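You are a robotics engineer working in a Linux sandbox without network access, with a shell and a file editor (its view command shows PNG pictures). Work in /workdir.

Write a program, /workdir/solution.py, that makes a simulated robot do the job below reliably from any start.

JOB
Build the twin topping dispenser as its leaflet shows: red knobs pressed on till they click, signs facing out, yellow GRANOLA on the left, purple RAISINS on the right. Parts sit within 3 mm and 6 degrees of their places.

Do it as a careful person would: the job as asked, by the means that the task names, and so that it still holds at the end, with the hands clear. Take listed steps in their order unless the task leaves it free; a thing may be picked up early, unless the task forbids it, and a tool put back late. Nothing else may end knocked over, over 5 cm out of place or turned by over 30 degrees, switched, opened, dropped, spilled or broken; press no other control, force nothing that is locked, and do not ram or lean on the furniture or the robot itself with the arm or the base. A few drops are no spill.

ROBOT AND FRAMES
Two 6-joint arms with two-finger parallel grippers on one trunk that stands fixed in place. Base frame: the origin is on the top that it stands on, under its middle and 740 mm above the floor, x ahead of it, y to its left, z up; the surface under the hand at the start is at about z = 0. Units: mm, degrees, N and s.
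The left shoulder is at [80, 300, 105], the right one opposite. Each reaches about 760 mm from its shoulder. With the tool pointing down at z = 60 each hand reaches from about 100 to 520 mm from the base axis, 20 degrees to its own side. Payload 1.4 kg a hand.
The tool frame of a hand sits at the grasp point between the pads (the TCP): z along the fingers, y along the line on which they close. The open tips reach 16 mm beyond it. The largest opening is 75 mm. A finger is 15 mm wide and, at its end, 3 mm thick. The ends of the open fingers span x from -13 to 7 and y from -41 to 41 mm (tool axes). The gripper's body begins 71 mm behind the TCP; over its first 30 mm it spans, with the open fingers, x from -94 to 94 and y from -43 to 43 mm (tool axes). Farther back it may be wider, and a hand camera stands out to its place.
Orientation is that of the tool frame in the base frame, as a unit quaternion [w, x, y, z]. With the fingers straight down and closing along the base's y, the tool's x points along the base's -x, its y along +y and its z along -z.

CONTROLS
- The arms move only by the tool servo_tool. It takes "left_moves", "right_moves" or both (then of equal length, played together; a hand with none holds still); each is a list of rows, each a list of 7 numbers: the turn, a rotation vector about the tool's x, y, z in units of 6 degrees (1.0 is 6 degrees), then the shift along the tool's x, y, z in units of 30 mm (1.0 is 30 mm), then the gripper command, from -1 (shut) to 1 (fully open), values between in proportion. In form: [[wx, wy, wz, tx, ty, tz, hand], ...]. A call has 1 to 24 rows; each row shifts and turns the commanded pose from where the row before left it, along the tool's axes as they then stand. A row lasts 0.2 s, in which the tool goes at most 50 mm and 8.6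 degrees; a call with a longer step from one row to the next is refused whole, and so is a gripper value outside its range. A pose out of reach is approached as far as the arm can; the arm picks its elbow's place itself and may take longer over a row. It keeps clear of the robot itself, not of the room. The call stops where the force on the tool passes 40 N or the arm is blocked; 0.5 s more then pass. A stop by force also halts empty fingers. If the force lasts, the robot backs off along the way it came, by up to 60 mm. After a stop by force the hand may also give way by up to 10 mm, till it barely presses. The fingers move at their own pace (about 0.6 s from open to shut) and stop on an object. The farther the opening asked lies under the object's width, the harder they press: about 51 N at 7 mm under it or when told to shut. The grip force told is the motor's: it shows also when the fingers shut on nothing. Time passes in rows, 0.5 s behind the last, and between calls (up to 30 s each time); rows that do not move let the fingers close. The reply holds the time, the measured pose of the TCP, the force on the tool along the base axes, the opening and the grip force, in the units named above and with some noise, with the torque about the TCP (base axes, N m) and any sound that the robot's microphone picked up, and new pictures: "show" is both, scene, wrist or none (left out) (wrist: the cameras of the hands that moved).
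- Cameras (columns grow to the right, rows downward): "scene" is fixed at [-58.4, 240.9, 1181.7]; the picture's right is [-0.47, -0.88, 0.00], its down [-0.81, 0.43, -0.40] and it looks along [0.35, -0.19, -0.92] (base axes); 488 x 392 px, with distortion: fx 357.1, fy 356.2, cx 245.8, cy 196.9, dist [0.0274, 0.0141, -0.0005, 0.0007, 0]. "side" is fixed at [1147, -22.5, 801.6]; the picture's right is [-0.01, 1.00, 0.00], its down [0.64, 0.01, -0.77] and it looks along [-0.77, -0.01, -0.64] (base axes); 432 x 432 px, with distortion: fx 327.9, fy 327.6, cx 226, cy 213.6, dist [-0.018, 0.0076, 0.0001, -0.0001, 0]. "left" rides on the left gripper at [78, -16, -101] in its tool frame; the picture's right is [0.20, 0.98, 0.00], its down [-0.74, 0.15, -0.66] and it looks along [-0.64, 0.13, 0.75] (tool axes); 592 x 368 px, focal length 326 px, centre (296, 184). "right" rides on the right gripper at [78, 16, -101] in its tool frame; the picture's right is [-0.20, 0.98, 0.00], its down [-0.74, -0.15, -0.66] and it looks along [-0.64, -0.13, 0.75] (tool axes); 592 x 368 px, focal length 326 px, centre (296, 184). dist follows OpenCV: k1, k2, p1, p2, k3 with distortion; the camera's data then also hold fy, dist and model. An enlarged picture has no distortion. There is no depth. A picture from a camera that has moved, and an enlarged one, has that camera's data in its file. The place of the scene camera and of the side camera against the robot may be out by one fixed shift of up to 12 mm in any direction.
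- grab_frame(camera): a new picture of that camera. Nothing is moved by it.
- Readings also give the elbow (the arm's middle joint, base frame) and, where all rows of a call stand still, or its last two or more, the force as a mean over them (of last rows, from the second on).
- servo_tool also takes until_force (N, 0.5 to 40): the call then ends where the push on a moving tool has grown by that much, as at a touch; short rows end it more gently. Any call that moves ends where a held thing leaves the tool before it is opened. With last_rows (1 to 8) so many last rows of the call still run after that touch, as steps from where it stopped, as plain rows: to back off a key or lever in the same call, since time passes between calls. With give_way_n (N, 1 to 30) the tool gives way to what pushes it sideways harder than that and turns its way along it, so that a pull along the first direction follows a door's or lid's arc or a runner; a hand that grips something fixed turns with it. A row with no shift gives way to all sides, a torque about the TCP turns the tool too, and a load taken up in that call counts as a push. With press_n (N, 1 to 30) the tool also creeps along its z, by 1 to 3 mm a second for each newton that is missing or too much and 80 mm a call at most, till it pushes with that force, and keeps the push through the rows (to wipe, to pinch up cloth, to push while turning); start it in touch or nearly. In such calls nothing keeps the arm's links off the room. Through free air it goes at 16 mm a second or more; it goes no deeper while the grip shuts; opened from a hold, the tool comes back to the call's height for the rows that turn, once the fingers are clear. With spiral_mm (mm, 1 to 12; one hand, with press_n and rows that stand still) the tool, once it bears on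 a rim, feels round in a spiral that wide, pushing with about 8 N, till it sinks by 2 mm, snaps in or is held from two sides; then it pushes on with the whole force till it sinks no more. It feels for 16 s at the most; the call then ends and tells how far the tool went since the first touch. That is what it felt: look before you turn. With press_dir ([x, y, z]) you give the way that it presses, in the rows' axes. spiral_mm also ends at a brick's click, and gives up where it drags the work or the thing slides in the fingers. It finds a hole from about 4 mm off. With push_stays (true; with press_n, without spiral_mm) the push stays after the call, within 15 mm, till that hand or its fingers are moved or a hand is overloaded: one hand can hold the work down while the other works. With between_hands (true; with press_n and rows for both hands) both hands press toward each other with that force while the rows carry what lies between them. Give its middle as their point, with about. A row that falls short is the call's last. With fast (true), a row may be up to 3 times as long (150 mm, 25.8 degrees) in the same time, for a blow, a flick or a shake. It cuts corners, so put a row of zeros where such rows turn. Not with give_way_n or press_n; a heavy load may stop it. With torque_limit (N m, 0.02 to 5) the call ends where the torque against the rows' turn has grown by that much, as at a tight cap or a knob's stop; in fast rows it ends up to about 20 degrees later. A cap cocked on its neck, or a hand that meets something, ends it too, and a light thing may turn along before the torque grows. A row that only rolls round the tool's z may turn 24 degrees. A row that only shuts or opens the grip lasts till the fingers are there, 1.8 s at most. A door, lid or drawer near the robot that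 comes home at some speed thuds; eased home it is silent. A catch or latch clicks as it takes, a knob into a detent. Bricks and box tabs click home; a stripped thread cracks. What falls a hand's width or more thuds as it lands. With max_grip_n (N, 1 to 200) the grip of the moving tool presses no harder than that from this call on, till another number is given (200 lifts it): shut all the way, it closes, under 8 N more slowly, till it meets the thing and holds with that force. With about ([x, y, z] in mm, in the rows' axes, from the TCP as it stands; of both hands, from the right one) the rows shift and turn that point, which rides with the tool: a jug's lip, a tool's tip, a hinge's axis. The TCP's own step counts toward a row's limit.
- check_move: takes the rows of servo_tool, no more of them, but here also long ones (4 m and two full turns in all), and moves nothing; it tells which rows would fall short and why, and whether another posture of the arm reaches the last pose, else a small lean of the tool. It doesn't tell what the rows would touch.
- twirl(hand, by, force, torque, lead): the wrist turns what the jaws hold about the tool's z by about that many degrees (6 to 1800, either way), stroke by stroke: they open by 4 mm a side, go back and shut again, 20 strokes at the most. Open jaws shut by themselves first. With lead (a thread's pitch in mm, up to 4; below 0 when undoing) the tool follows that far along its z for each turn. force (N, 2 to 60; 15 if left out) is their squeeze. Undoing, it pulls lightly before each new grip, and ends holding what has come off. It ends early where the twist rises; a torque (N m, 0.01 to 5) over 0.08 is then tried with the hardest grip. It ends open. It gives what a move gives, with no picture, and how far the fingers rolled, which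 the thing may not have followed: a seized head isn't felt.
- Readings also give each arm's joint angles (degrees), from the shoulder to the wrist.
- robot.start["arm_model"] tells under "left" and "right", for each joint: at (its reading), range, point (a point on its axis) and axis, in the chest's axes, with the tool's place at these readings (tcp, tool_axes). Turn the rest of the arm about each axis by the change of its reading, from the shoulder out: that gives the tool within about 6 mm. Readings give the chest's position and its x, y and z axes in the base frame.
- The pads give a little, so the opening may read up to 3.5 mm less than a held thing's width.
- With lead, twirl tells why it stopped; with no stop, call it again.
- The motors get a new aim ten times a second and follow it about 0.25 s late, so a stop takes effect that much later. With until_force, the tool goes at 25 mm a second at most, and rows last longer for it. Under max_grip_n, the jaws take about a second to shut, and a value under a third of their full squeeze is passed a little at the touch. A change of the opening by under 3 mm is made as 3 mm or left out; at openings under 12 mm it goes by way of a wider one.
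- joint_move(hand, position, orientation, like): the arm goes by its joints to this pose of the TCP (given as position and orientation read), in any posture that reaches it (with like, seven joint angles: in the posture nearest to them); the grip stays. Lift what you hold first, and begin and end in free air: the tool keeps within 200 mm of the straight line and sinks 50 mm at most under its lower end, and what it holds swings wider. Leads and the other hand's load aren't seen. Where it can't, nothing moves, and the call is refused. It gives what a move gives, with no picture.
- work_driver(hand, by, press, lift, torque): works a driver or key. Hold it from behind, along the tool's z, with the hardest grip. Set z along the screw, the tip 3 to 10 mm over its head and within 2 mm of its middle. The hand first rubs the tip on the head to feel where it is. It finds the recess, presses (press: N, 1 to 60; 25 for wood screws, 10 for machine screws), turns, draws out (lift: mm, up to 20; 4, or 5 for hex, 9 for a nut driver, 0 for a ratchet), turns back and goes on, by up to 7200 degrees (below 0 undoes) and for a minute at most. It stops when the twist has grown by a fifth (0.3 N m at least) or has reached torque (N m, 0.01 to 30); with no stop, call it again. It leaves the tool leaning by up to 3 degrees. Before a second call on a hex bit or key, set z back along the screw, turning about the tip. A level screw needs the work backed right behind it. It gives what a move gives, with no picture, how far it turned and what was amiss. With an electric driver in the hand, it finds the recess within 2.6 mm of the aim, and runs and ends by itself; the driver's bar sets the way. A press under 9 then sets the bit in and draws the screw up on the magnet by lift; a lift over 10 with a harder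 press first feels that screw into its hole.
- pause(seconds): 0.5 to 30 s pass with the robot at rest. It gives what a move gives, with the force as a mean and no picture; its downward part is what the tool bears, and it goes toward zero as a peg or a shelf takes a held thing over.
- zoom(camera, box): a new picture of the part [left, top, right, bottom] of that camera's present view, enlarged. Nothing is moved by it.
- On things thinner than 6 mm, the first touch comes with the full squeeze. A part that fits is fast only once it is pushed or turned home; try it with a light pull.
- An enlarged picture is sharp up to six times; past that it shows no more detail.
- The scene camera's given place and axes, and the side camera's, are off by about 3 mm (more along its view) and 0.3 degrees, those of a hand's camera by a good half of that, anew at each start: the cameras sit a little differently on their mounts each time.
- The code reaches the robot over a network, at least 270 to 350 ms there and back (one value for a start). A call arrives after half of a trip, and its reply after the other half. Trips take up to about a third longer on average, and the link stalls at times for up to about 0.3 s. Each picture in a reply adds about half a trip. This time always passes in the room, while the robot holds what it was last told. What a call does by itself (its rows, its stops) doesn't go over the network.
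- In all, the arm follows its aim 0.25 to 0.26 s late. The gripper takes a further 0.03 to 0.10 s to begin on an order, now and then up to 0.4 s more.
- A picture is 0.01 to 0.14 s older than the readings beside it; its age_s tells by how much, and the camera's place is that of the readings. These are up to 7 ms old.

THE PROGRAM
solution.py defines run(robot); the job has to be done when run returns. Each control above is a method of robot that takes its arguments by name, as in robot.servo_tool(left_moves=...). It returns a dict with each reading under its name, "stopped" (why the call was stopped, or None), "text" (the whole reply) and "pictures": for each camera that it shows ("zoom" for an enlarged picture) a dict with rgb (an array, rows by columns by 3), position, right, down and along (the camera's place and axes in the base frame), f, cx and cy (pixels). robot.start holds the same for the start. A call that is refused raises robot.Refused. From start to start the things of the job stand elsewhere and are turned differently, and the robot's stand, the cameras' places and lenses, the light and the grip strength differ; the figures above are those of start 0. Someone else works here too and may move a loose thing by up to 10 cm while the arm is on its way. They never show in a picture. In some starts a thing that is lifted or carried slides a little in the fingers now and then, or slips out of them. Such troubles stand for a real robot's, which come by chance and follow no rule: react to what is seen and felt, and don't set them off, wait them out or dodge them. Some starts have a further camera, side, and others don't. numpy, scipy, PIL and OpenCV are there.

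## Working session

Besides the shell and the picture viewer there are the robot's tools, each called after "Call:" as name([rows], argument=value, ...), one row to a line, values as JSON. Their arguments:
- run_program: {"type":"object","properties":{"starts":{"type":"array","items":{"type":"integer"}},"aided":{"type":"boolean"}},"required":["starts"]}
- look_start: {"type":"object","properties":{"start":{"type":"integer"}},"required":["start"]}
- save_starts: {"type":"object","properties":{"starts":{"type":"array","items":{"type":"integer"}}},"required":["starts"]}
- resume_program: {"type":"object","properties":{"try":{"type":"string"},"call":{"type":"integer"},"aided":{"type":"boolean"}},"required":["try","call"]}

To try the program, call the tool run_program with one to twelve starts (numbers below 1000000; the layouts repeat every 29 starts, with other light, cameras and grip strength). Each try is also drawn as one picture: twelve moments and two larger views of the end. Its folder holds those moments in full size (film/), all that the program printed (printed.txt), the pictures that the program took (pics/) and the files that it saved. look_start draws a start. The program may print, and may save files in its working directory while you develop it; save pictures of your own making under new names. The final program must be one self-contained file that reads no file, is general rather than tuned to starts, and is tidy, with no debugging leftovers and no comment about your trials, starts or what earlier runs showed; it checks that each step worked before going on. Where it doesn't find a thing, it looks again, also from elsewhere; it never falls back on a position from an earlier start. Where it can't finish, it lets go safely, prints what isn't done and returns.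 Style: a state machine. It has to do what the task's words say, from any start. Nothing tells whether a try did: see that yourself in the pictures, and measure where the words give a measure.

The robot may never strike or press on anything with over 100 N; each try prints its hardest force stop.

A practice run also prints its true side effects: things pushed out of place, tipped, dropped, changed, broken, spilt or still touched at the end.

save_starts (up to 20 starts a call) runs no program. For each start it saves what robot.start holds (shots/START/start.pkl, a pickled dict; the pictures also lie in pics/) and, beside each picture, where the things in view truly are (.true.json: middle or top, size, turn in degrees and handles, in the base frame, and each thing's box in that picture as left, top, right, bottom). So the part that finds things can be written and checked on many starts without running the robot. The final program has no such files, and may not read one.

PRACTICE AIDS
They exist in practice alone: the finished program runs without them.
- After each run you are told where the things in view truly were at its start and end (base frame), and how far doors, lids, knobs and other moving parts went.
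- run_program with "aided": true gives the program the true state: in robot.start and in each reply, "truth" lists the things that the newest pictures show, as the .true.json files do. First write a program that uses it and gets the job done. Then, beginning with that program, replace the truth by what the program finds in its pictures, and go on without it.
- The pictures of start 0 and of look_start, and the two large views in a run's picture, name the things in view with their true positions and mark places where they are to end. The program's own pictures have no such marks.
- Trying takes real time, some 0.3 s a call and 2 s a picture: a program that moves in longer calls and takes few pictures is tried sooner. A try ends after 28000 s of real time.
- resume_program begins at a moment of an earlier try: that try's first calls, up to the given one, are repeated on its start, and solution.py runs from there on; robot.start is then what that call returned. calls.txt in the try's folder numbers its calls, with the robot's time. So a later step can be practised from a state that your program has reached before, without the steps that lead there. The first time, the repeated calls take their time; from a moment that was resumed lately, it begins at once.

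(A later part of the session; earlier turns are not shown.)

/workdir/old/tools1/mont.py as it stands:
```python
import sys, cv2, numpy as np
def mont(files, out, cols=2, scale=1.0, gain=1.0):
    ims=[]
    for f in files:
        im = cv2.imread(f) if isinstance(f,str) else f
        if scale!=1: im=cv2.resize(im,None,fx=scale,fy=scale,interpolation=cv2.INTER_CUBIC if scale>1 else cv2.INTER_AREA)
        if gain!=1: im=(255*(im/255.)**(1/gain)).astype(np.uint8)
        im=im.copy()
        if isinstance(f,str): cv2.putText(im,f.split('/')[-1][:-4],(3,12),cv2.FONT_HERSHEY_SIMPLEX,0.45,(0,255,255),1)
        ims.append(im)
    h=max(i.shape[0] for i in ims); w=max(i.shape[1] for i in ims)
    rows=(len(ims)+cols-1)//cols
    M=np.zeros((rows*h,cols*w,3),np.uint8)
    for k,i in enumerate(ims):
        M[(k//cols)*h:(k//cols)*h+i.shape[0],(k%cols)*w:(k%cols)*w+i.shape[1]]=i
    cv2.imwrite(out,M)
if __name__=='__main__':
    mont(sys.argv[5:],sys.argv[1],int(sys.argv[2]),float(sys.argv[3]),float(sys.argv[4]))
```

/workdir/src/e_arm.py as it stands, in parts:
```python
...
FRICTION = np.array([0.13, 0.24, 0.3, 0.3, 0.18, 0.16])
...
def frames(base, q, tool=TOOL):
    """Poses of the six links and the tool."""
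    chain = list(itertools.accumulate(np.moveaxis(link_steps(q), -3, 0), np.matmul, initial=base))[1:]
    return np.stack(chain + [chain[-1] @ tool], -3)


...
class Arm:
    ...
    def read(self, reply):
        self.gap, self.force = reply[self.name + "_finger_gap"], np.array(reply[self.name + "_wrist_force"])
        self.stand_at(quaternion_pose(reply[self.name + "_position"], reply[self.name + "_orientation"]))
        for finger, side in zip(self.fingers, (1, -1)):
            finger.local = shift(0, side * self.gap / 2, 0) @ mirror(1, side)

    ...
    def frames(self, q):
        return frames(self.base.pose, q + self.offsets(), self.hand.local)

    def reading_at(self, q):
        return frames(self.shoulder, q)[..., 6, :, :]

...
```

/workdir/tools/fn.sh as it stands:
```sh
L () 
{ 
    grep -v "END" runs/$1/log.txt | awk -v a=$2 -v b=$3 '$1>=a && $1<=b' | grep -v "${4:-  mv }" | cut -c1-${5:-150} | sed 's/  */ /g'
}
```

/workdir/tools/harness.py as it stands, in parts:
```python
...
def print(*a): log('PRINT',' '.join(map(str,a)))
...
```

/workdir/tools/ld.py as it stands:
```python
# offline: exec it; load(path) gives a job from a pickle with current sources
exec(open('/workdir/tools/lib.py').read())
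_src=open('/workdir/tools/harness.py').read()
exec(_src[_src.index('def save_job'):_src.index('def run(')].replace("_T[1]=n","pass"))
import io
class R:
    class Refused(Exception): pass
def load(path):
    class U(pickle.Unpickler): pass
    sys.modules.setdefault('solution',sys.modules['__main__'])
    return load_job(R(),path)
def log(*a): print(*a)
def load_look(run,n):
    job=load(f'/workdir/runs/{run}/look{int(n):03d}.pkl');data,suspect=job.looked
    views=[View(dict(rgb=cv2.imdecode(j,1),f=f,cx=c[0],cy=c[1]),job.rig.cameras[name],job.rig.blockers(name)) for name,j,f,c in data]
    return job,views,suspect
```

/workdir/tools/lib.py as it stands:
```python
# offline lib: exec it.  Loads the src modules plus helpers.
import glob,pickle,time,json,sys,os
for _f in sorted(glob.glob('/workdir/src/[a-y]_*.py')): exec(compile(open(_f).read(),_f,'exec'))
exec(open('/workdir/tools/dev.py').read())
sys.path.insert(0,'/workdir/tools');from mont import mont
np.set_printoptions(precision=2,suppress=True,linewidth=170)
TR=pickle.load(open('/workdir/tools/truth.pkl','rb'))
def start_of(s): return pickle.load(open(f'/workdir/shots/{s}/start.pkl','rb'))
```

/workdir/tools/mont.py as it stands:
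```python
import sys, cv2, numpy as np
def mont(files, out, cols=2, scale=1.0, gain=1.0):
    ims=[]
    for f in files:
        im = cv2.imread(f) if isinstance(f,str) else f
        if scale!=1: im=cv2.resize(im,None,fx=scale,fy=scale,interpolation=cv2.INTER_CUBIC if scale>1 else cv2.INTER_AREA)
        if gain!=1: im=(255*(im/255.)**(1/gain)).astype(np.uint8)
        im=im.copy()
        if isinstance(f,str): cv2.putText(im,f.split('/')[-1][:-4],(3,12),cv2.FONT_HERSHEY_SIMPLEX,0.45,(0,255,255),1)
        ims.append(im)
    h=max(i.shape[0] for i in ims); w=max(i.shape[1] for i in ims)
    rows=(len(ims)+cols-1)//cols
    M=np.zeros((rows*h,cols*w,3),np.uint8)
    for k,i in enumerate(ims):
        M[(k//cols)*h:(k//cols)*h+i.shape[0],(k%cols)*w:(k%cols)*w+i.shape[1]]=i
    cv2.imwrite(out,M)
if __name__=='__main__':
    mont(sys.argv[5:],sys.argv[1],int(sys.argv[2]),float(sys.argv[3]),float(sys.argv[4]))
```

View /workdir/v/a.png

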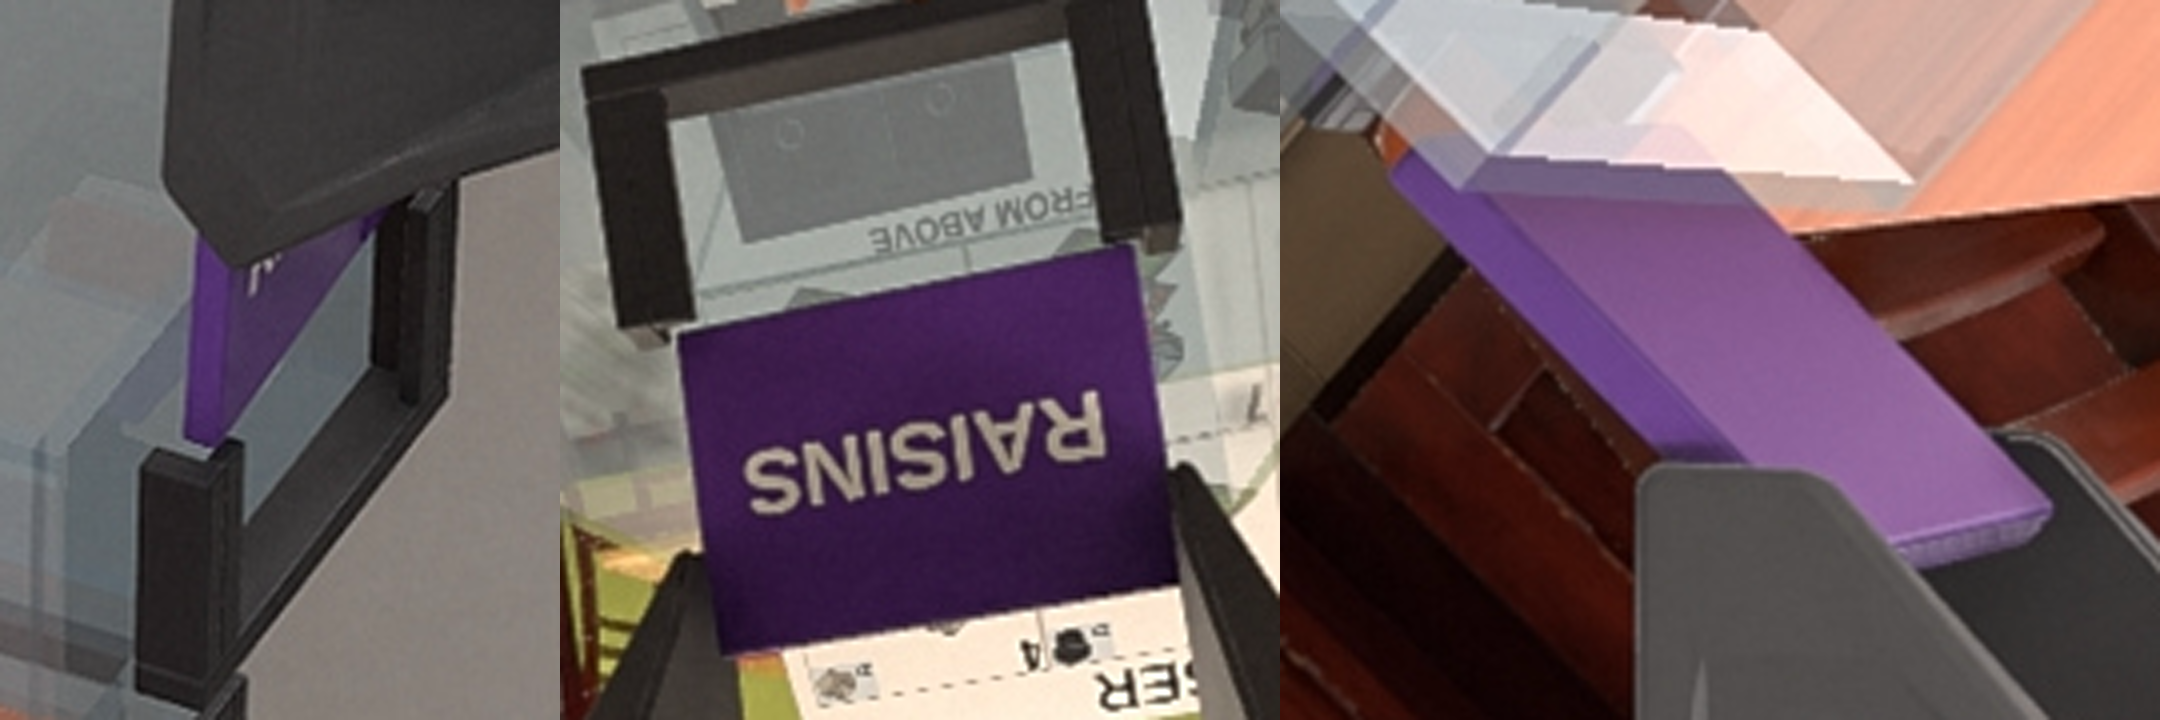

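```bash
cd /workdir; . tools/fn.sh; L 031_start33 1480 1552 xxx | grep "miss\|== insert\|mv r n4\|look2[12].*\*2[0-9][0-9][0-9]" | cut -c1-120; L 031_start33 1300 1312 xxx | cut -c1-120
```

```text
1488.4 c1019 miss [ 2.0 0.2 28.5] 0.94 [-0.6 0.1 0.1 -0.8 -1.0 -0.7]
1493.0 c1025 miss [ 2.0 0.2 28.5] 0.53 [ 0.5 -0.3 -0.2 0.4 0.1 2.0]
1493.0 c1025 == insert raisins right st 1 cost 2.0 w 50 [ 0.0 -11.0 42.0] [ 0.0 0.2 20.0] cpu 213
1504.6 c1039 miss [-2.0 0.2 28.5] 0.19 [ 0.1 0.1 -0.1 -0.3 -0.1 0.7]
1504.6 c1039 == insert raisins right st 1 cost 2.0 w 50 [ 0.0 -11.0 42.0] [ 0.0 0.2 20.0] cpu 215
1507.8 c1040 mv r n4 lag [ 0.3 0.7 -0.0 0.5 -1.2 -4.0] F [-0.7 -2.3 6.1] gap 48.6
1508.8 c1044 look210 ri+sc+le 0.7s d [ 0.0 0.0 -0.0 0.0 0.1 -0.1] *2712/0.38 sta 191/0.52
1512.4 c1048 look211 ri+sc+le 0.7s d [-0.0 0.0 -0.0 0.0 -0.0 0.0] *2744/0.38 sta 192/0.52 chu 26/0.31
1517.4 c1054 miss [ 0.0 2.2 28.5] 1.64 [ 0.2 0.1 -0.2 0.5 -1.7 -1.1]
1521.0 c1059 miss [ 0.0 2.2 28.5] 0.14 [-0.1 -0.1 -0.3 0.2 0.0 -0.2]
1521.0 c1059 == insert raisins right st 1 cost 2.0 w 50 [ 0.0 -11.0 42.0] [ 0.0 0.2 20.0] cpu 218
1525.1 c1064 look214 ri+sc+le 0.7s d [-0.2 -0.3 -0.2 -0.3 0.5 -0.2] *2748/0.39 sta 195/0.49
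1528.5 c1068 look215 ri+sc+le 0.7s d [ 0.3 0.4 0.0 0.2 -0.3 -0.1] *2738/0.38 sta 204/0.53
1533.8 c1074 miss [ 0.0 -1.8 28.5] 0.56 [ 0.0 0.0 0.3 -0.7 -0.5 -0.7]
1538.4 c1080 miss [ 0.0 -1.8 28.5] 0.70 [ 0.3 0.1 0.2 -1.2 -0.4 0.6]
1543.0 c1086 miss [ 0.0 -1.8 28.5] 0.56 [-0.1 0.1 -0.1 0.0 -0.6 -0.1]
1543.0 c1086 == insert raisins right st 1 cost 2.0 w 50 [ 0.0 -11.0 42.0] [ 0.0 0.2 20.0] cpu 220
1546.3 c1087 mv r n4 lag [ 0.6 0.7 0.0 -1.0 0.1 -4.2] F [-0.3 -1.0 2.2] gap 48.6
1547.3 c1091 look219 ri+sc+si 0.7s d [ 0.1 0.0 -0.3 -0.0 0.1 0.0] *2843/0.46 sta 257/0.54
1550.7 c1095 look220 ri+sc+si 0.7s d [-0.1 0.1 -0.1 -0.1 -0.1 0.2] *2904/0.45 sta 247/0.54
1302.8 c827 mv r n15 lag [ 0.2 -0.3 0.1 0.3 -1.6 1.0] F [0.6 1.4 3.3] gap 49.0
1302.8 c827 == line_up granola right st 0 cost 2.1 w 50 [ 0.0 -11.0 42.0] [ 0.0 0.2 20.0] cpu 193
1303.8 c828 mv r n1 lag [-0.1 0.2 -0.1 0.9 -1.6 -0.0] F [ 0.1 -0.8 -1.7] gap 49.0
1303.8 c831 look166 ri+le+si 0.4s d [ 0.1 0.0 0.1 0.0 -0.8 0.5] *127/0.67 sta 193/0.52 whe 131/0.14 cov 123/0.34
1303.8 c831 miss [ 0.0 -11.0 42.0] 1.58 [ 0.3 0.1 0.1 -1.6 -1.6 1.2]
1303.8 c831 == line_up granola right st 0 cost 2.1 w 50 [ 0.0 -11.0 42.0] [ 0.0 0.2 20.0] cpu 194
1307.1 c832 mv r n4 lag [-0.1 -0.1 0.0 0.9 -1.0 0.9] F [-1.4 1.5 0.3] gap 49.0
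1308.1 c833 mv r n1 lag [ 0.1 0.0 0.1 -0.3 -1.1 -0.2] F [-0.1 -1.1 -2.1] gap 49.0
1309.1 c834 mv r n1 lag [ 0.1 0.2 0.1 0.1 -0.6 -0.5] F [1.4 0.6 2.4] gap 49.0
1309.1 c837 look167 ri+le+si 0.4s d [ 0.0 -0.0 -0.2 0.1 -0.3 0.2] *127/0.59 sta 187/0.49 whe 138/0.12 cov 113/0.32
1309.1 c837 miss [ 0.0 0.2 28.5] 0.36 [ 0.1 -0.1 -0.4 -0.3 -0.2 0.5]
1309.1 c837 == insert granola right st 0 cost 2.1 w 50 [ 0.0 -11.0 42.0] [ 0.0 0.2 20.0] cpu 194
```

```bash
cd /workdir; ls runs/006_start0/*.png | xargs -n1 basename | tr '\n' ' '; cat tools/dims.json | tr -d ' \n' | grep -o '"hopper":{[^}]*}\|"sign":{[^}]*}\|"rack":{[^}]*}'; python - <<'E'
import json,glob
f=sorted(glob.glob('/workdir/shots/0/pics/*scene*.true.json'))[0]
d=json.load(open(f));d=d if isinstance(d,list) else list(d.values())[0]
for t in d:
    if 'sign' in str(t).lower() or 'hopper' in str(t).lower(): print(t)
E
```

```text
chute0.png chute1.png chute2.png cover0.png cover1.png cover2.png cover3.png film.png grip1.png grip2.png grip3.png grip4.png grip5.png grips1.png grips2.png grips3.png grips4.png grips5.png gript1.png gript2.png gript3.png gript4.png gript5.png gripw1.png gripw2.png gripw3.png gripw4.png gripw5.png hop0.png hop1.png hop2.png hop3.png hopL0.png hopL1.png hopL2.png hous0.png hous1.png hous2.png knob0.png knob1.png knob2.png pan0.png pan1.png pan2.png sign0.png sign1.png sign2.png sign3.png stand0.png stand1.png stand2.png stand3.png standF0.png standF1.png standF2.png standF3.png standR0.png standR1.png standR2.png standR3.png wheel0.png wheel1.png wheel2.png wheel3.png "sign":{"w":25,"t":2,"h":36}
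"rack":{"w":34.5,"l":42,"z":3.5,"s0":2.5,"s1":6.7,"s2":3.8,"h":13.2,"hc":11.3,"sw":28.8}
"hopper":{"W":48,"n":29,"t":2.5,"f":32.5,"fi":26,"z0":12,"z1":15,"z2":27.7,"z3":49.5,"h":106,"l0":30,"l1":32.5,"l2":32,"lc":3,"la":18.6,"lb":32.6,"hw":30,"hy":55.8,"hz0":61,"hz1":64,"hz2":92.3,"hi":26.7,"hs":54,"hl":21.6}Traceback (most recent call last):
  File "<stdin>", line 4, in <module>
TypeError: 'float' object is not iterable
```

```bash
cd /workdir; python - <<'E'
import json,glob
f=sorted(glob.glob('/workdir/shots/0/pics/*scene*.true.json'))[0]
d=json.load(open(f))
for k,v in d.items():
    if isinstance(v,list):
        for t in v:
            if 'sign' in str(t).lower() or 'hopper' in str(t).lower(): print(t)
E
python tools/mont.py v/a.png 3 1.0 1.8 runs/006_start0/hop{0,1,2,3,L0,L1}.png
```

```text
{'name': 'clear hopper', 'centre': [575.0, 398.0, 53.0], 'size': [96.0, 104.0, 106.0], 'yaw': -156.0, 'tilt': 0, 'foot_top_z': [0.0, 106.0], 'box': [97, 178, 134, 219]}
{'name': 'granola sign', 'centre': [458.0, -7.0, 22.0], 'size': [50.0, 4.0, 36.0], 'yaw': -102.0, 'tilt': 0, 'foot_top_z': [4.0, 40.0], 'box': [235, 178, 249, 186]}
{'name': 'hopper cover', 'centre': [485.0, 195.0, 16.0], 'size': [96.0, 96.0, 31.0], 'yaw': -90.0, 'tilt': 0, 'foot_top_z': [0.0, 31.0], 'box': [173, 186, 206, 219]}
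{'name': 'clear hopper', 'centre': [620.0, -384.0, 53.0], 'size': [96.0, 104.0, 106.0], 'yaw': 120.0, 'tilt': 0, 'foot_top_z': [0.0, 106.0], 'box': [293, 87, 314, 118]}
{'name': 'raisins sign', 'centre': [509.0, -19.0, 22.0], 'size': [50.0, 4.0, 36.0], 'yaw': -102.0, 'tilt': 0, 'foot_top_z': [4.0, 40.0], 'box': [232, 166, 245, 174]}
{'name': 'hopper cover', 'centre': [485.0, -215.0, 16.0], 'size': [96.0, 96.0, 31.0], 'yaw': -90.0, 'tilt': 0, 'foot_top_z': [0.0, 31.0], 'box': [270, 141, 305, 170]}
```

View /workdir/v/a.png

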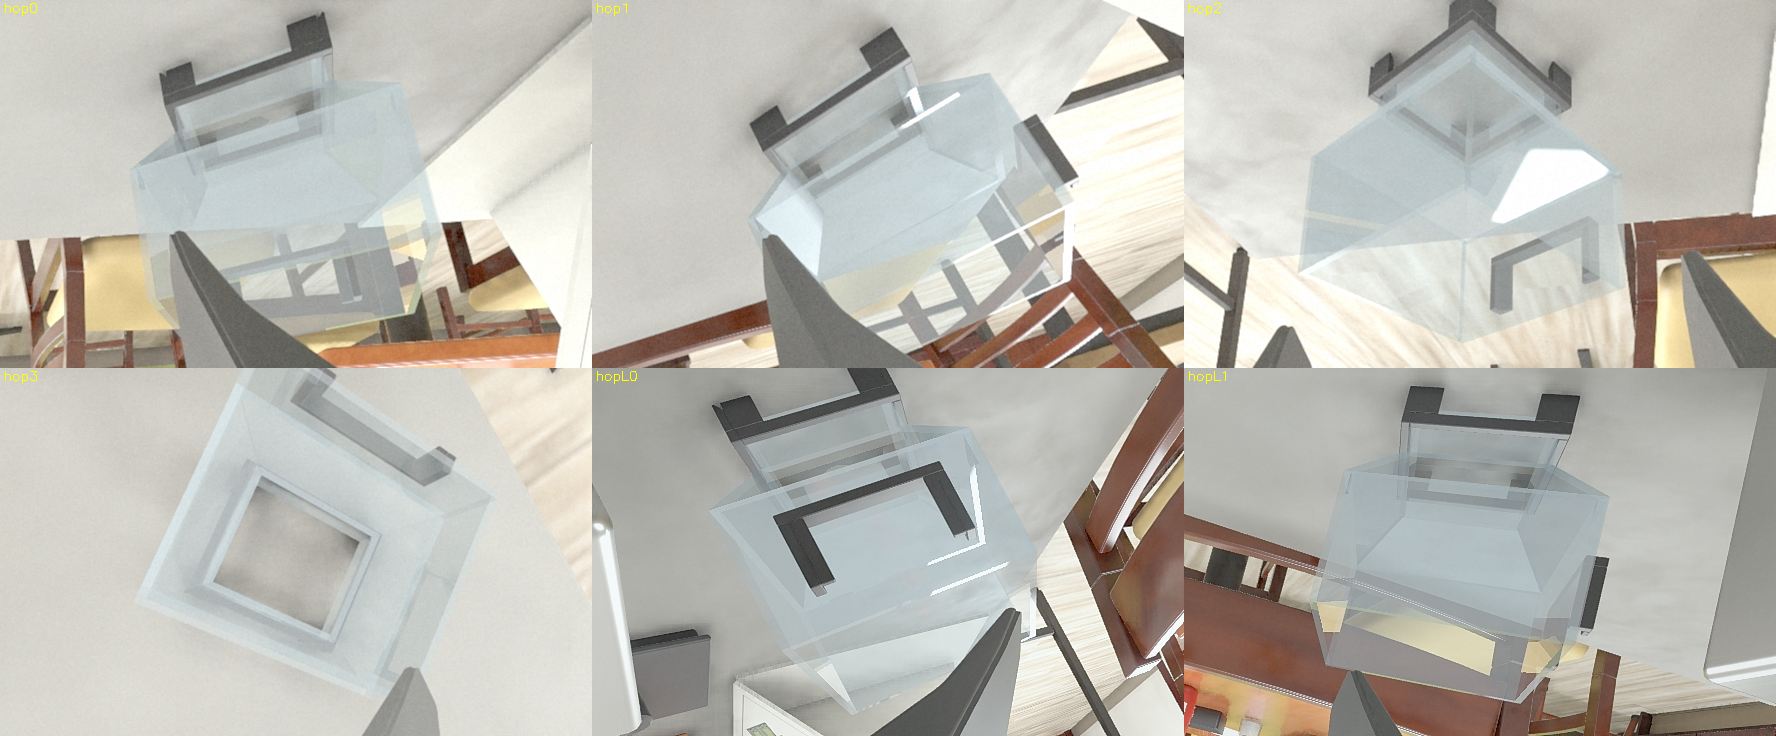

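```bash
cd /workdir; . tools/fn.sh; grep "ADD knob\|kno?\|proof.*kno\|FORGET\|== approach knob\|== confirm" runs/031_start38/log.txt | cut -c1-150 | head -20; echo; L 031_start46 758 815 xxx | cut -c1-130 | head -30;  L 031_start46 1440 1472 xxx | cut -c1-130 | tail -12; L 031_start46 1780 2040 | grep "PRINT\|== approach\|== carry\|FORGET\|== lay" | cut -c1-130 | head -20
```

```text
   9.0 c11   ADD knob [245.1 -46.9  14.5] 1.40 
   9.0 c11   ADD knob [766.0 -94.7  14.5] 0.78 
  33.0 c14   proof lea 60/0.37 sta 276/0.55 pan 12/0.57 pan 13/0.56 whe 27/0.53 whe 43/0.54 kno 28/0.61 rac 42/0.55 hou 84/0.66 cov 70/0.65 chu 43/0.5
  41.5 c17   proof pan 42/0.43 kno? 11/0.40
 101.5 c39 == confirm cpu 13
 108.2 c42   proof kno? 110/0.19
 108.2 c42 == confirm cpu 13
 112.9 c44 == confirm cpu 14
 116.5 c46 == confirm cpu 14
 744.8 c480 == approach knob right st 0 relay cost 4.8 w 41 [ 0.0  0.0 20.0] [0.0 0.0 0.0] cpu 74
 796.0 c507 == approach knob right st 1  cost 0.8 w 41 [  0.0 -32.0   0.0] [ 0.0 -4.0  0.0] cpu 80
 923.8 c594   FORGET knob [754.6 -86.6  14.5]
 923.8 c594   ADD knob [754.4 -96.3  17.2] 0.81 
 923.8 c594 == confirm cpu 85
 939.8 c599   proof kno? 120/0.18

 758.4 c479 mv l n5 lag [-0.2 0.0 -0.4 -0.6 0.5 3.4] F [-0.6 -0.1 -1.3] gap 52.5
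 758.4 c479 == inspect wheel left st 0 cost 0.7 w 44 [ 0.0 0.0 44.0] [0.0 0.0 3.0] cpu 49
 758.4 c482 CHANGE [ 0.4 -4.4 -0.5 0.5 -0.3 0.5]
 758.4 c482 look87 le+ri+si 0.4s d [-0.2 -2.2 0.8 -0.5 -1.3 -0.8] *377/0.41 sta 546/0.58
 758.4 c482 proof whe? 378/0.46
 758.4 c482 PRINT wheel 0: [ 0.4 -0.0 0.0 -0.6 -1.3 -0.0] TRUE [-0.4 -2. -0.6] yaw 0 tilt 90
 758.4 c482 == choose cpu 50
 758.4 c483 TEXT right hand would fall short: row 11, 12, 13, 14, 15, 16, 17, 18, 19, 20, 21, 22, 23, 24 (row 11: the arm would me
 758.4 c484 == approach wheel right st 1 cost 2.5 w 44 [ 0.0 0.0 44.0] [0.0 0.0 3.0] cpu 50
 764.5 c485 mv r n11 lag [ 0.2 -0.1 -0.2 1.5 -0.3 1.7] F [-4.2 -0.2 -1.6] gap 62.1
 764.5 c486 look88 ri 0.1s d [-0.0 0.0 -0.0 -0.1 -0.1 0.0] *108/0.61 sta 117/0.38
 767.8 c487 mv r n9 lag [ 0.2 0.3 0.1 0.2 -0.7 0.5] F [-3.5 -0.9 -0.3] gap 62.1
 767.8 c488 look89 ri 0.1s d [-0.0 0.0 -0.1 -0.1 -0.2 0.0] *157/0.66 sta 62/0.46
 767.8 c488 == grasp wheel right st 1 cost 2.5 w 44 [ 0.0 0.0 44.0] [0.0 0.0 3.0] cpu 50
 769.9 c489 mv r n3 lag [-0.0 -0.2 -0.2 2.2 -0.4 3.9] F [ 1.3 -0.4 0.3] gap 62.1
 771.5 c490 mv r n4 lag [ 0.2 0.2 -0.2 0.7 1.4 2.2] F [-0.6 -0.5 -0.3] gap 62.1
 772.6 c491 mv r n1 lag [-0.1 -0.1 -0.1 0.6 -0.6 1.2] F [-4.7 -0.4 -1.3] gap 62.1
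 773.8 c492 mv r n1 lag [ 0.2 -0.1 0.4 -0.8 2.3 0.3] F [ 7.3 0.2 -0.3] gap 62.1
 775.3 c493 mv r n1 lag [ 0.1 0.3 -0.2 -0.5 -0.6 0.2] F [ 1.8 0.5 -0.2] gap 0.0
 775.3 c493 PRINT grasp: the fingers shut to 0.0 mm
 775.3 c493 == recover wheel right st 1 cost 2.5 w 44 [ 0.0 0.0 44.0] [0.0 0.0 3.0] cpu 50
 776.9 c494 mv r n1 lag [-0.1 0.3 -0.1 -0.4 -0.1 0.5] F [ 1.6 -1.1 -0.1] gap 61.5
 778.5 c495 mv r n4 lag [ 0.1 -0.3 -0.0 0.3 0.2 4.2] F [-5.8 0.4 -1.4] gap 61.5
 778.5 c495 == survey cpu 50
 789.7 c497 mv l n47 lag [ 0.3 0.5 -0.4 7.9 -2.4 15.1] F [ 1.5 -2.0 -5.5] gap 52.5
 789.7 c497 PRINT survey: the left arm is held back
 789.7 c497 == recover wheel right st 1 cost 2.5 w 44 [ 0.0 0.0 44.0] [0.0 0.0 3.0] cpu 50
 790.8 c498 mv l n1 lag [ 0.8 1.2 -0.7 11.4 -5.5 19.5] F [-2.1 2.6 3.6] gap 61.5
 792.8 c499 mv l n6 lag [ 1.0 0.6 -0.5 9.7 -3.6 17.2] F [ 1.9 -1.6 -4.8] gap 61.5
 792.8 c499 == survey cpu 50
1454.0 c910 mv l n10 lag [ 0.5 0.2 -0.1 -1.1 2.2 -0.7] F [ 2.7 -6.7 3.2] gap 2.4
1455.0 c911 mv l n1 lag [ 0.4 0.2 -0.3 -0.6 1.4 -0.9] F [ 4.8 -6.8 1.5] gap 2.4
1456.6 c912 mv l n1 lag [-1.7 -0.6 0.0 0.7 -6.2 8.1] F [-0.1 -0.8 0.7] gap 14.4
1458.4 c913 mv l n5 lag [-1.8 -0.7 0.2 0.5 -5.5 13.2] F [ 2.8 -6.6 1.3] gap 14.4
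1458.4 c914 look164 le 0.2s d [ 0.0 -0.0 0.4 -1.3 1.3 0.0] *623/0.29 
1458.4 c914 == choose cpu 141
1458.4 c916 TEXT right hand would fall short: row 10, 11, 12, 13, 14, 15, 16, 17, 18, 19, 20, 21, 22, 23, 24 (row 10: the arm woul
1458.4 c916 == approach hopper right st 0 relay cost 10.2 w 2 [ 0.0 0.0 20.0] [0.0 0.0 0.0] cpu 143
1469.6 c918 mv l n31 lag [ 1.5 -0.1 -0.4 6.1 -2.8 15.0] F [-1.0 -1.5 -5.0] gap 14.4
1469.6 c918 PRINT approach: the left arm is held back
1469.6 c918 == recover hopper right st 0 relay cost 10.2 w 2 [ 0.0 0.0 20.0] [0.0 0.0 0.0] cpu 143
1470.8 c919 mv l n1 lag [ 0.5 0.2 -0.4 6.2 -2.9 13.0] F [1.0 1.5 4.7] gap 20.4
1787.6 c1131 == carry raisins left st 1 cost 3.1 w 50 [ 0.0 -11.0 42.0] [ 0.0 0.2 20.0] cpu 169
1854.8 c1198 PRINT line_up: the raisins doesn't come into line
1873.9 c1212 == carry raisins left st 1 cost 3.6 w 50 [ 0.0 -11.0 42.0] [ 0.0 0.2 20.0] cpu 175
```

```bash
cd /workdir; cat > /tmp/m.py <<'E'
exec(open('/workdir/tools/ld.py').read())
def main():
    import glob
    for d in sorted(glob.glob('runs/031_*')):
        M=pickle.load(open(d+'/moves.pkl','rb'))
        for h in('left','right'):
            # untrimmed lag: reading_at(aim) - reading in z, long moves without load
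            out=[]
            for name,n,q0,goal,q,qa,head,trim,lag,stray,ld,st in M:
                if name==h and n>14 and not ld and st not in('recover','press','brace'):
                    e=frames(np.eye(4),qa-FRICTION*head)[6]-frames(np.eye(4),q)[6];out.append(e[:3,3])
            out=np.array(out);k=max(len(out)//14,1)
            print(d[9:],h[0],' '.join('%d,%d,%d'%tuple(np.median(out[i:i+k],0).round()) for i in range(0,len(out),k)))
main()
E
python /tmp/m.py
```

```text
start29 l 0,1,-2 -1,0,2 1,-1,1 1,0,-1 -2,-1,2 1,-1,0 0,-1,0 1,0,1 0,-2,-2 -3,-4,-3 2,-1,-3 3,-4,0 0,-3,2 -1,-3,0 -1,-3,2 2,-2,0 -1,-3,1 1,1,-1 -1,-1,0 -1,-4,1 0,-2,1 1,-3,0 -2,-3,1 1,-4,0 0,0,3
start29 r 0,0,-1 0,0,0 1,-1,0 -1,1,-1 2,-1,0 1,0,0 2,-1,0 0,2,1 4,2,1 1,0,0 2,-1,3 2,1,1 1,1,-1 3,2,0
start33 l 1,1,-1 -1,-1,0 -1,0,2 0,-1,1 -2,-1,1 0,1,1 2,-3,2 2,-1,2 -2,-1,-1 1,-1,1 2,0,2 0,0,0 0,1,1 0,0,3 1,0,0 1,1,1 -2,-1,2 0,-2,4 -2,2,1 0,0,3 0,2,2 0,2,2 1,0,3 1,-1,1 3,0,3 0,2,3
start33 r 0,-1,0 1,0,0 0,0,1 -1,0,-2 -1,0,-1 2,-1,0 2,-1,1 2,0,0 2,0,2 0,-3,-3 2,-1,1 3,-4,0 2,-1,1 1,0,1 4,-3,1 0,1,0
start36 l 1,1,-1 1,1,0 1,0,1 1,0,2 0,1,-1 2,2,-1 1,-1,-1 2,-1,-2 2,0,0 3,-1,1 2,0,0 -5,10,-7 2,1,9 -4,7,-4 4,1,7 2,0,5 1,-1,4 1,5,6 1,4,4 -4,8,-6 0,10,3 -4,10,-7 2,1,8 -5,11,-10 -2,6,-3
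start36 r -2,-2,-3 3,0,-1 -2,-2,-3 0,1,-1 -1,1,1 -2,2,-1 -3,0,-3 0,0,0 1,1,-2 -4,2,-2 -1,0,2 -3,1,-2 -1,1,-1 -1,2,-1 0,0,0 1,1,0 0,1,-1 -1,1,0 0,0,-3 -3,-1,0 -1,1,2
start38 l -1,-2,0 -2,0,0 2,0,1 -1,0,0 0,-2,0 2,-1,-3 1,-2,-2 1,-3,4 0,-1,-1 -1,-1,2 -1,-2,1 1,1,2 1,-2,2
start38 r -1,1,-2 2,1,-1 -1,0,0 0,-1,0 -4,1,-2 1,0,-1 1,-2,1 4,-4,-1 2,0,0 1,2,-1 1,0,0 1,1,0 1,-1,-1 3,0,0 2,0,-1 -1,4,3 1,3,3 2,2,2 -2,2,3
start41 l 0,-1,0 1,0,1 0,0,0 1,0,0 0,1,0 1,-1,-1 1,1,0 2,0,1 1,0,0 1,0,0 1,0,0 2,0,1 0,0,0 1,3,-1 0,1,0
start41 r -2,1,-4 1,1,0 0,-1,-2 0,-1,-1 -1,0,-1 -1,-1,-2 1,-2,1 3,-1,-1 2,1,1 -5,-4,-6 2,2,1 -2,-2,-5 -1,-2,-1
start46 l 0,1,0 -1,-1,2 0,-1,0 2,-1,1 -1,0,-1 -1,0,1 0,1,0 1,-1,2 -1,1,5 5,-3,8 4,-3,7 2,-2,8 3,-1,9 4,-2,10 4,-3,10 5,-4,15
start46 r -1,1,-2 0,0,1 0,0,1 2,0,1 0,0,1 1,0,1 1,2,4 -1,0,1 2,0,2 0,1,0 1,-1,0 1,2,-1 -1,0,-1 0,-1,0 1,0,-1 2,0,0 0,-2,-3 2,-1,1 1,-1,-1
start49 l 0,1,-1 2,1,0 0,0,1 0,-2,0 0,0,1 1,1,-2 0,0,-1 2,0,3 0,-1,1 1,0,-1 1,-1,-2 2,0,0 1,-1,-1 0,0,-3 0,0,-1 -2,1,0 -3,-1,-3 3,-2,2 1,0,-4 0,-1,0 0,-2,-3 1,-2,-1 -1,-1,-4 1,-2,-2 0,-2,0 1,-1,-4
start49 r 0,0,-2 -1,0,0 0,0,0 0,0,1 0,0,0 -1,1,-2 0,1,0 2,0,-1 2,-1,1 3,-2,-1 3,0,0 0,-1,-2 1,-2,1 1,-2,-1 2,-2,1 1,-2,-1 0,-1,-3 1,-2,-4 -1,0,1 0,-1,-1 -1,-2,-4 0,-1,-6 -2,-1,-2 0,-2,-3 1,-2,-2
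start54 l -1,-1,-2 4,-1,0 1,0,1 1,0,-1 -1,-2,0 1,1,-2 0,0,1 1,1,3 1,-3,1 -1,-1,1 -1,1,-1 2,1,1 -1,0,-1 2,-1,2 -1,1,1 0,-1,-1 -1,0,0
start54 r -1,-1,-2 0,1,-1 -1,2,0 1,-1,0 -2,1,-1 1,1,-1 1,1,0 0,2,1 1,0,0 0,2,3 2,0,1 2,1,1 2,1,1 2,2,0 1,1,3 -61,241,175 8,19,16 6,9,7
```

```bash
cd /workdir; grep -h "RATE" runs/03[01]*/log.txt | awk '{print $4,$5}' | sort | awk '{a[$1]=a[$1]" "$2} END{for(k in a)print k,a[k]}'; . tools/fn.sh; L 031_start46 815 851 | grep "==" | cut -c1-100; L 031_start41 250 380 | cut -c1-120 | grep -v TEXT | head -40; ls runs/031_start41/film
```

```text
pan  0.36 0.45 0.50 0.52 0.54 0.57
stand  0.54
raisins  0.57 0.62 0.67 0.67 0.67 0.68 0.69 0.69 0.75 0.76 0.78 0.80
granola  0.65 0.67 0.73 0.73 0.73 0.75 0.75 0.76 0.78 0.79 0.81 0.81 0.81 0.82
wheel  0.11 0.23 0.29 0.57 0.60
hopper  0.35
chute  0.57 0.61 0.62 0.62 0.65 0.69 0.71 0.74
leaflet  0.29 0.36
knob  0.34 0.35 0.35 0.52 0.52 0.57 0.60 0.61 0.61 0.62 0.62 0.62 0.63 0.65 0.65 0.66 0.66 0.67 0.68 0.70
rack  0.48 0.50 0.58
cover  0.57 0.60 0.60 0.63 0.77
housing  0.11 0.23 0.30 0.61 0.76 0.76 0.78 0.80 0.82
 820.5 c513 == choose cpu 53
 820.5 c515 == approach wheel right st 1 relay cost 5.0 w 25 [ 0.0 0.0 20.0] [0.0 0.0 0.0] cpu 56
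 831.5 c519 == grasp wheel right st 1 relay cost 5.0 w 25 [ 0.0 0.0 20.0] [0.0 0.0 0.0] cpu 56
 839.5 c524 == carry wheel right st 1 relay cost 5.0 w 25 [ 0.0 0.0 20.0] [0.0 0.0 0.0] cpu 56
 850.6 c529 == recover wheel right st 1 relay cost 4.9 w 25 [ 0.0 0.0 20.0] [0.0 0.0 0.0] cpu 59
 259.4 c173 look30 le 0.1s d [ 0.0 0.0 -0.0 0.0 -0.0 -0.0] *0/0.00 
 259.4 c175 look31 le+ri+si 0.2s d [-0.0 0.0 0.8 -1.4 1.2 -0.0] *204/0.40 sta 106/0.73
 263.7 c177 look32 le 0.1s d [-0.0 0.0 -0.1 0.1 -0.1 0.0] *144/0.51 
 263.7 c177 == grasp pan left st 1 relay cost 9.7 w 2 [ 0.0 0.0 20.0] [0.0 0.0 0.0] cpu 27
 270.9 c182 == carry pan left st 1 relay cost 9.7 w 2 [ 0.0 0.0 20.0] [0.0 0.0 0.0] cpu 27
 270.9 c183 look33 le 0.1s d [-0.0 -1.7 -0.3 0.6 -0.3 -0.6] *134/0.58 
 294.7 c191 CHANGE [-1.7 1.5 0.3 -0.6 -1.5 1.4]
 294.7 c191 look34 le 0.1s d [ 0.1 -0.0 0.0 -0.1 -0.0 -0.4] *133/0.46 sta 146/0.58
 294.7 c193 CHANGE [-1.0 1.8 0.2 -0.7 -1.3 0.4]
 294.7 c193 look35 le+si+sc 0.2s d [-0.2 -0.3 0.2 0.1 -0.2 0.6] *337/0.40 sta 227/0.55 kno 76/0.35
 299.0 c194 == set_down pan left st 1 relay cost 6.6 w 2 [ 0.0 0.0 20.0] [0.0 0.0 0.0] cpu 30
 299.0 c195 look36 le 0.1s d [ 0.1 -0.0 0.2 0.0 0.0 0.2] *136/0.50 sta 127/0.47
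 305.1 c200 look37 le 0.1s d [ 0.0 0.0 0.9 -1.4 0.6 0.0] *137/0.58 sta 129/0.50
 305.1 c200 == choose cpu 30
 305.1 c202 == approach pan right st 1 cost 1.4 w 27 [-120.0 -25.0 40.0] [0.0 1.5 0.7] cpu 30
 319.1 c206 look38 ri 0.1s d [-0.0 0.0 -0.0 0.1 -0.4 -0.0] *54/0.27 lea 30/0.21 sta 147/0.54
 319.1 c207 look39 ri+si 0.2s d [-0.0 0.0 -0.1 0.0 -0.7 -0.0] *207/0.31 lea 32/0.24 sta 457/0.51 kno 46/0.29
 322.7 c209 look40 ri 0.1s d [-0.0 0.0 -0.1 -0.0 -0.0 -0.0] *83/0.41 sta 134/0.46
 322.7 c209 == grasp pan right st 1 cost 1.4 w 27 [-120.0 -25.0 40.0] [0.0 1.5 0.7] cpu 31
 330.2 c214 == carry pan right st 1 cost 1.4 w 27 [-120.0 -25.0 40.0] [0.0 1.5 0.7] cpu 31
 330.2 c215 CHANGE [-16.5 -1.1 -0.7 1.4 -3.7 -31.7]
 330.2 c215 look41 ri 0.1s d [ 0.9 1.0 0.0 -0.6 -0.7 -0.2] *52/0.20 sta 183/0.48 hou 31/0.05
 330.2 c217 look42 ri+si+sc 0.2s d [-1.8 -0.5 -0.2 0.6 -0.3 -4.0] *294/0.34 sta 616/0.48
 333.5 c219 STOP stopped in row 1 (right hand): the held thing left the tool; the commanded pose is now the measured one
 333.5 c219 PRINT carry: the move stopped: stopped in row 1 (right hand): the held thing left the tool; the commanded po
 333.5 c219 == recover pan right st 1 cost 0.1 w 27 [-120.0 -25.0 40.0] [0.0 1.5 0.7] cpu 31
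 333.5 c219 FORGET pan [190.5 -79.0 26.9]
 336.3 c221 == survey cpu 31
 350.4 c233 ADD pan [190.4 -78.2 8.4] 1.47 
 350.4 c233 == choose cpu 34
 350.4 c233 == confirm cpu 34
 366.6 c236 look43 ri 0.2s d [-0.0 -0.0 -0.5 0.3 0.0 -0.0] *61/0.40 sta 225/0.59
 366.6 c236 proof pan 61/0.40
 366.6 c236 RATE pan 0.36
 366.6 c236 == choose cpu 34
 366.6 c236 PRINT choose: no hand can bring the pan to its place
 366.6 c236 == recover pan left st 1 cost inf w 27 [ 0.0 -87.0 18.0] [0.0 1.5 0.7] cpu 35
 366.6 c236 == survey cpu 35
 378.4 c247 == choose cpu 36
 378.4 c247 PRINT choose: no hand can bring the pan to its place
00_0s.png
01_37s.png
02_61s.png
03_89s.png
04_117s.png
05_142s.png
06_185s.png
07_218s.png
08_269s.png
09_336s.png
10_395s.png
11_468s.png
```

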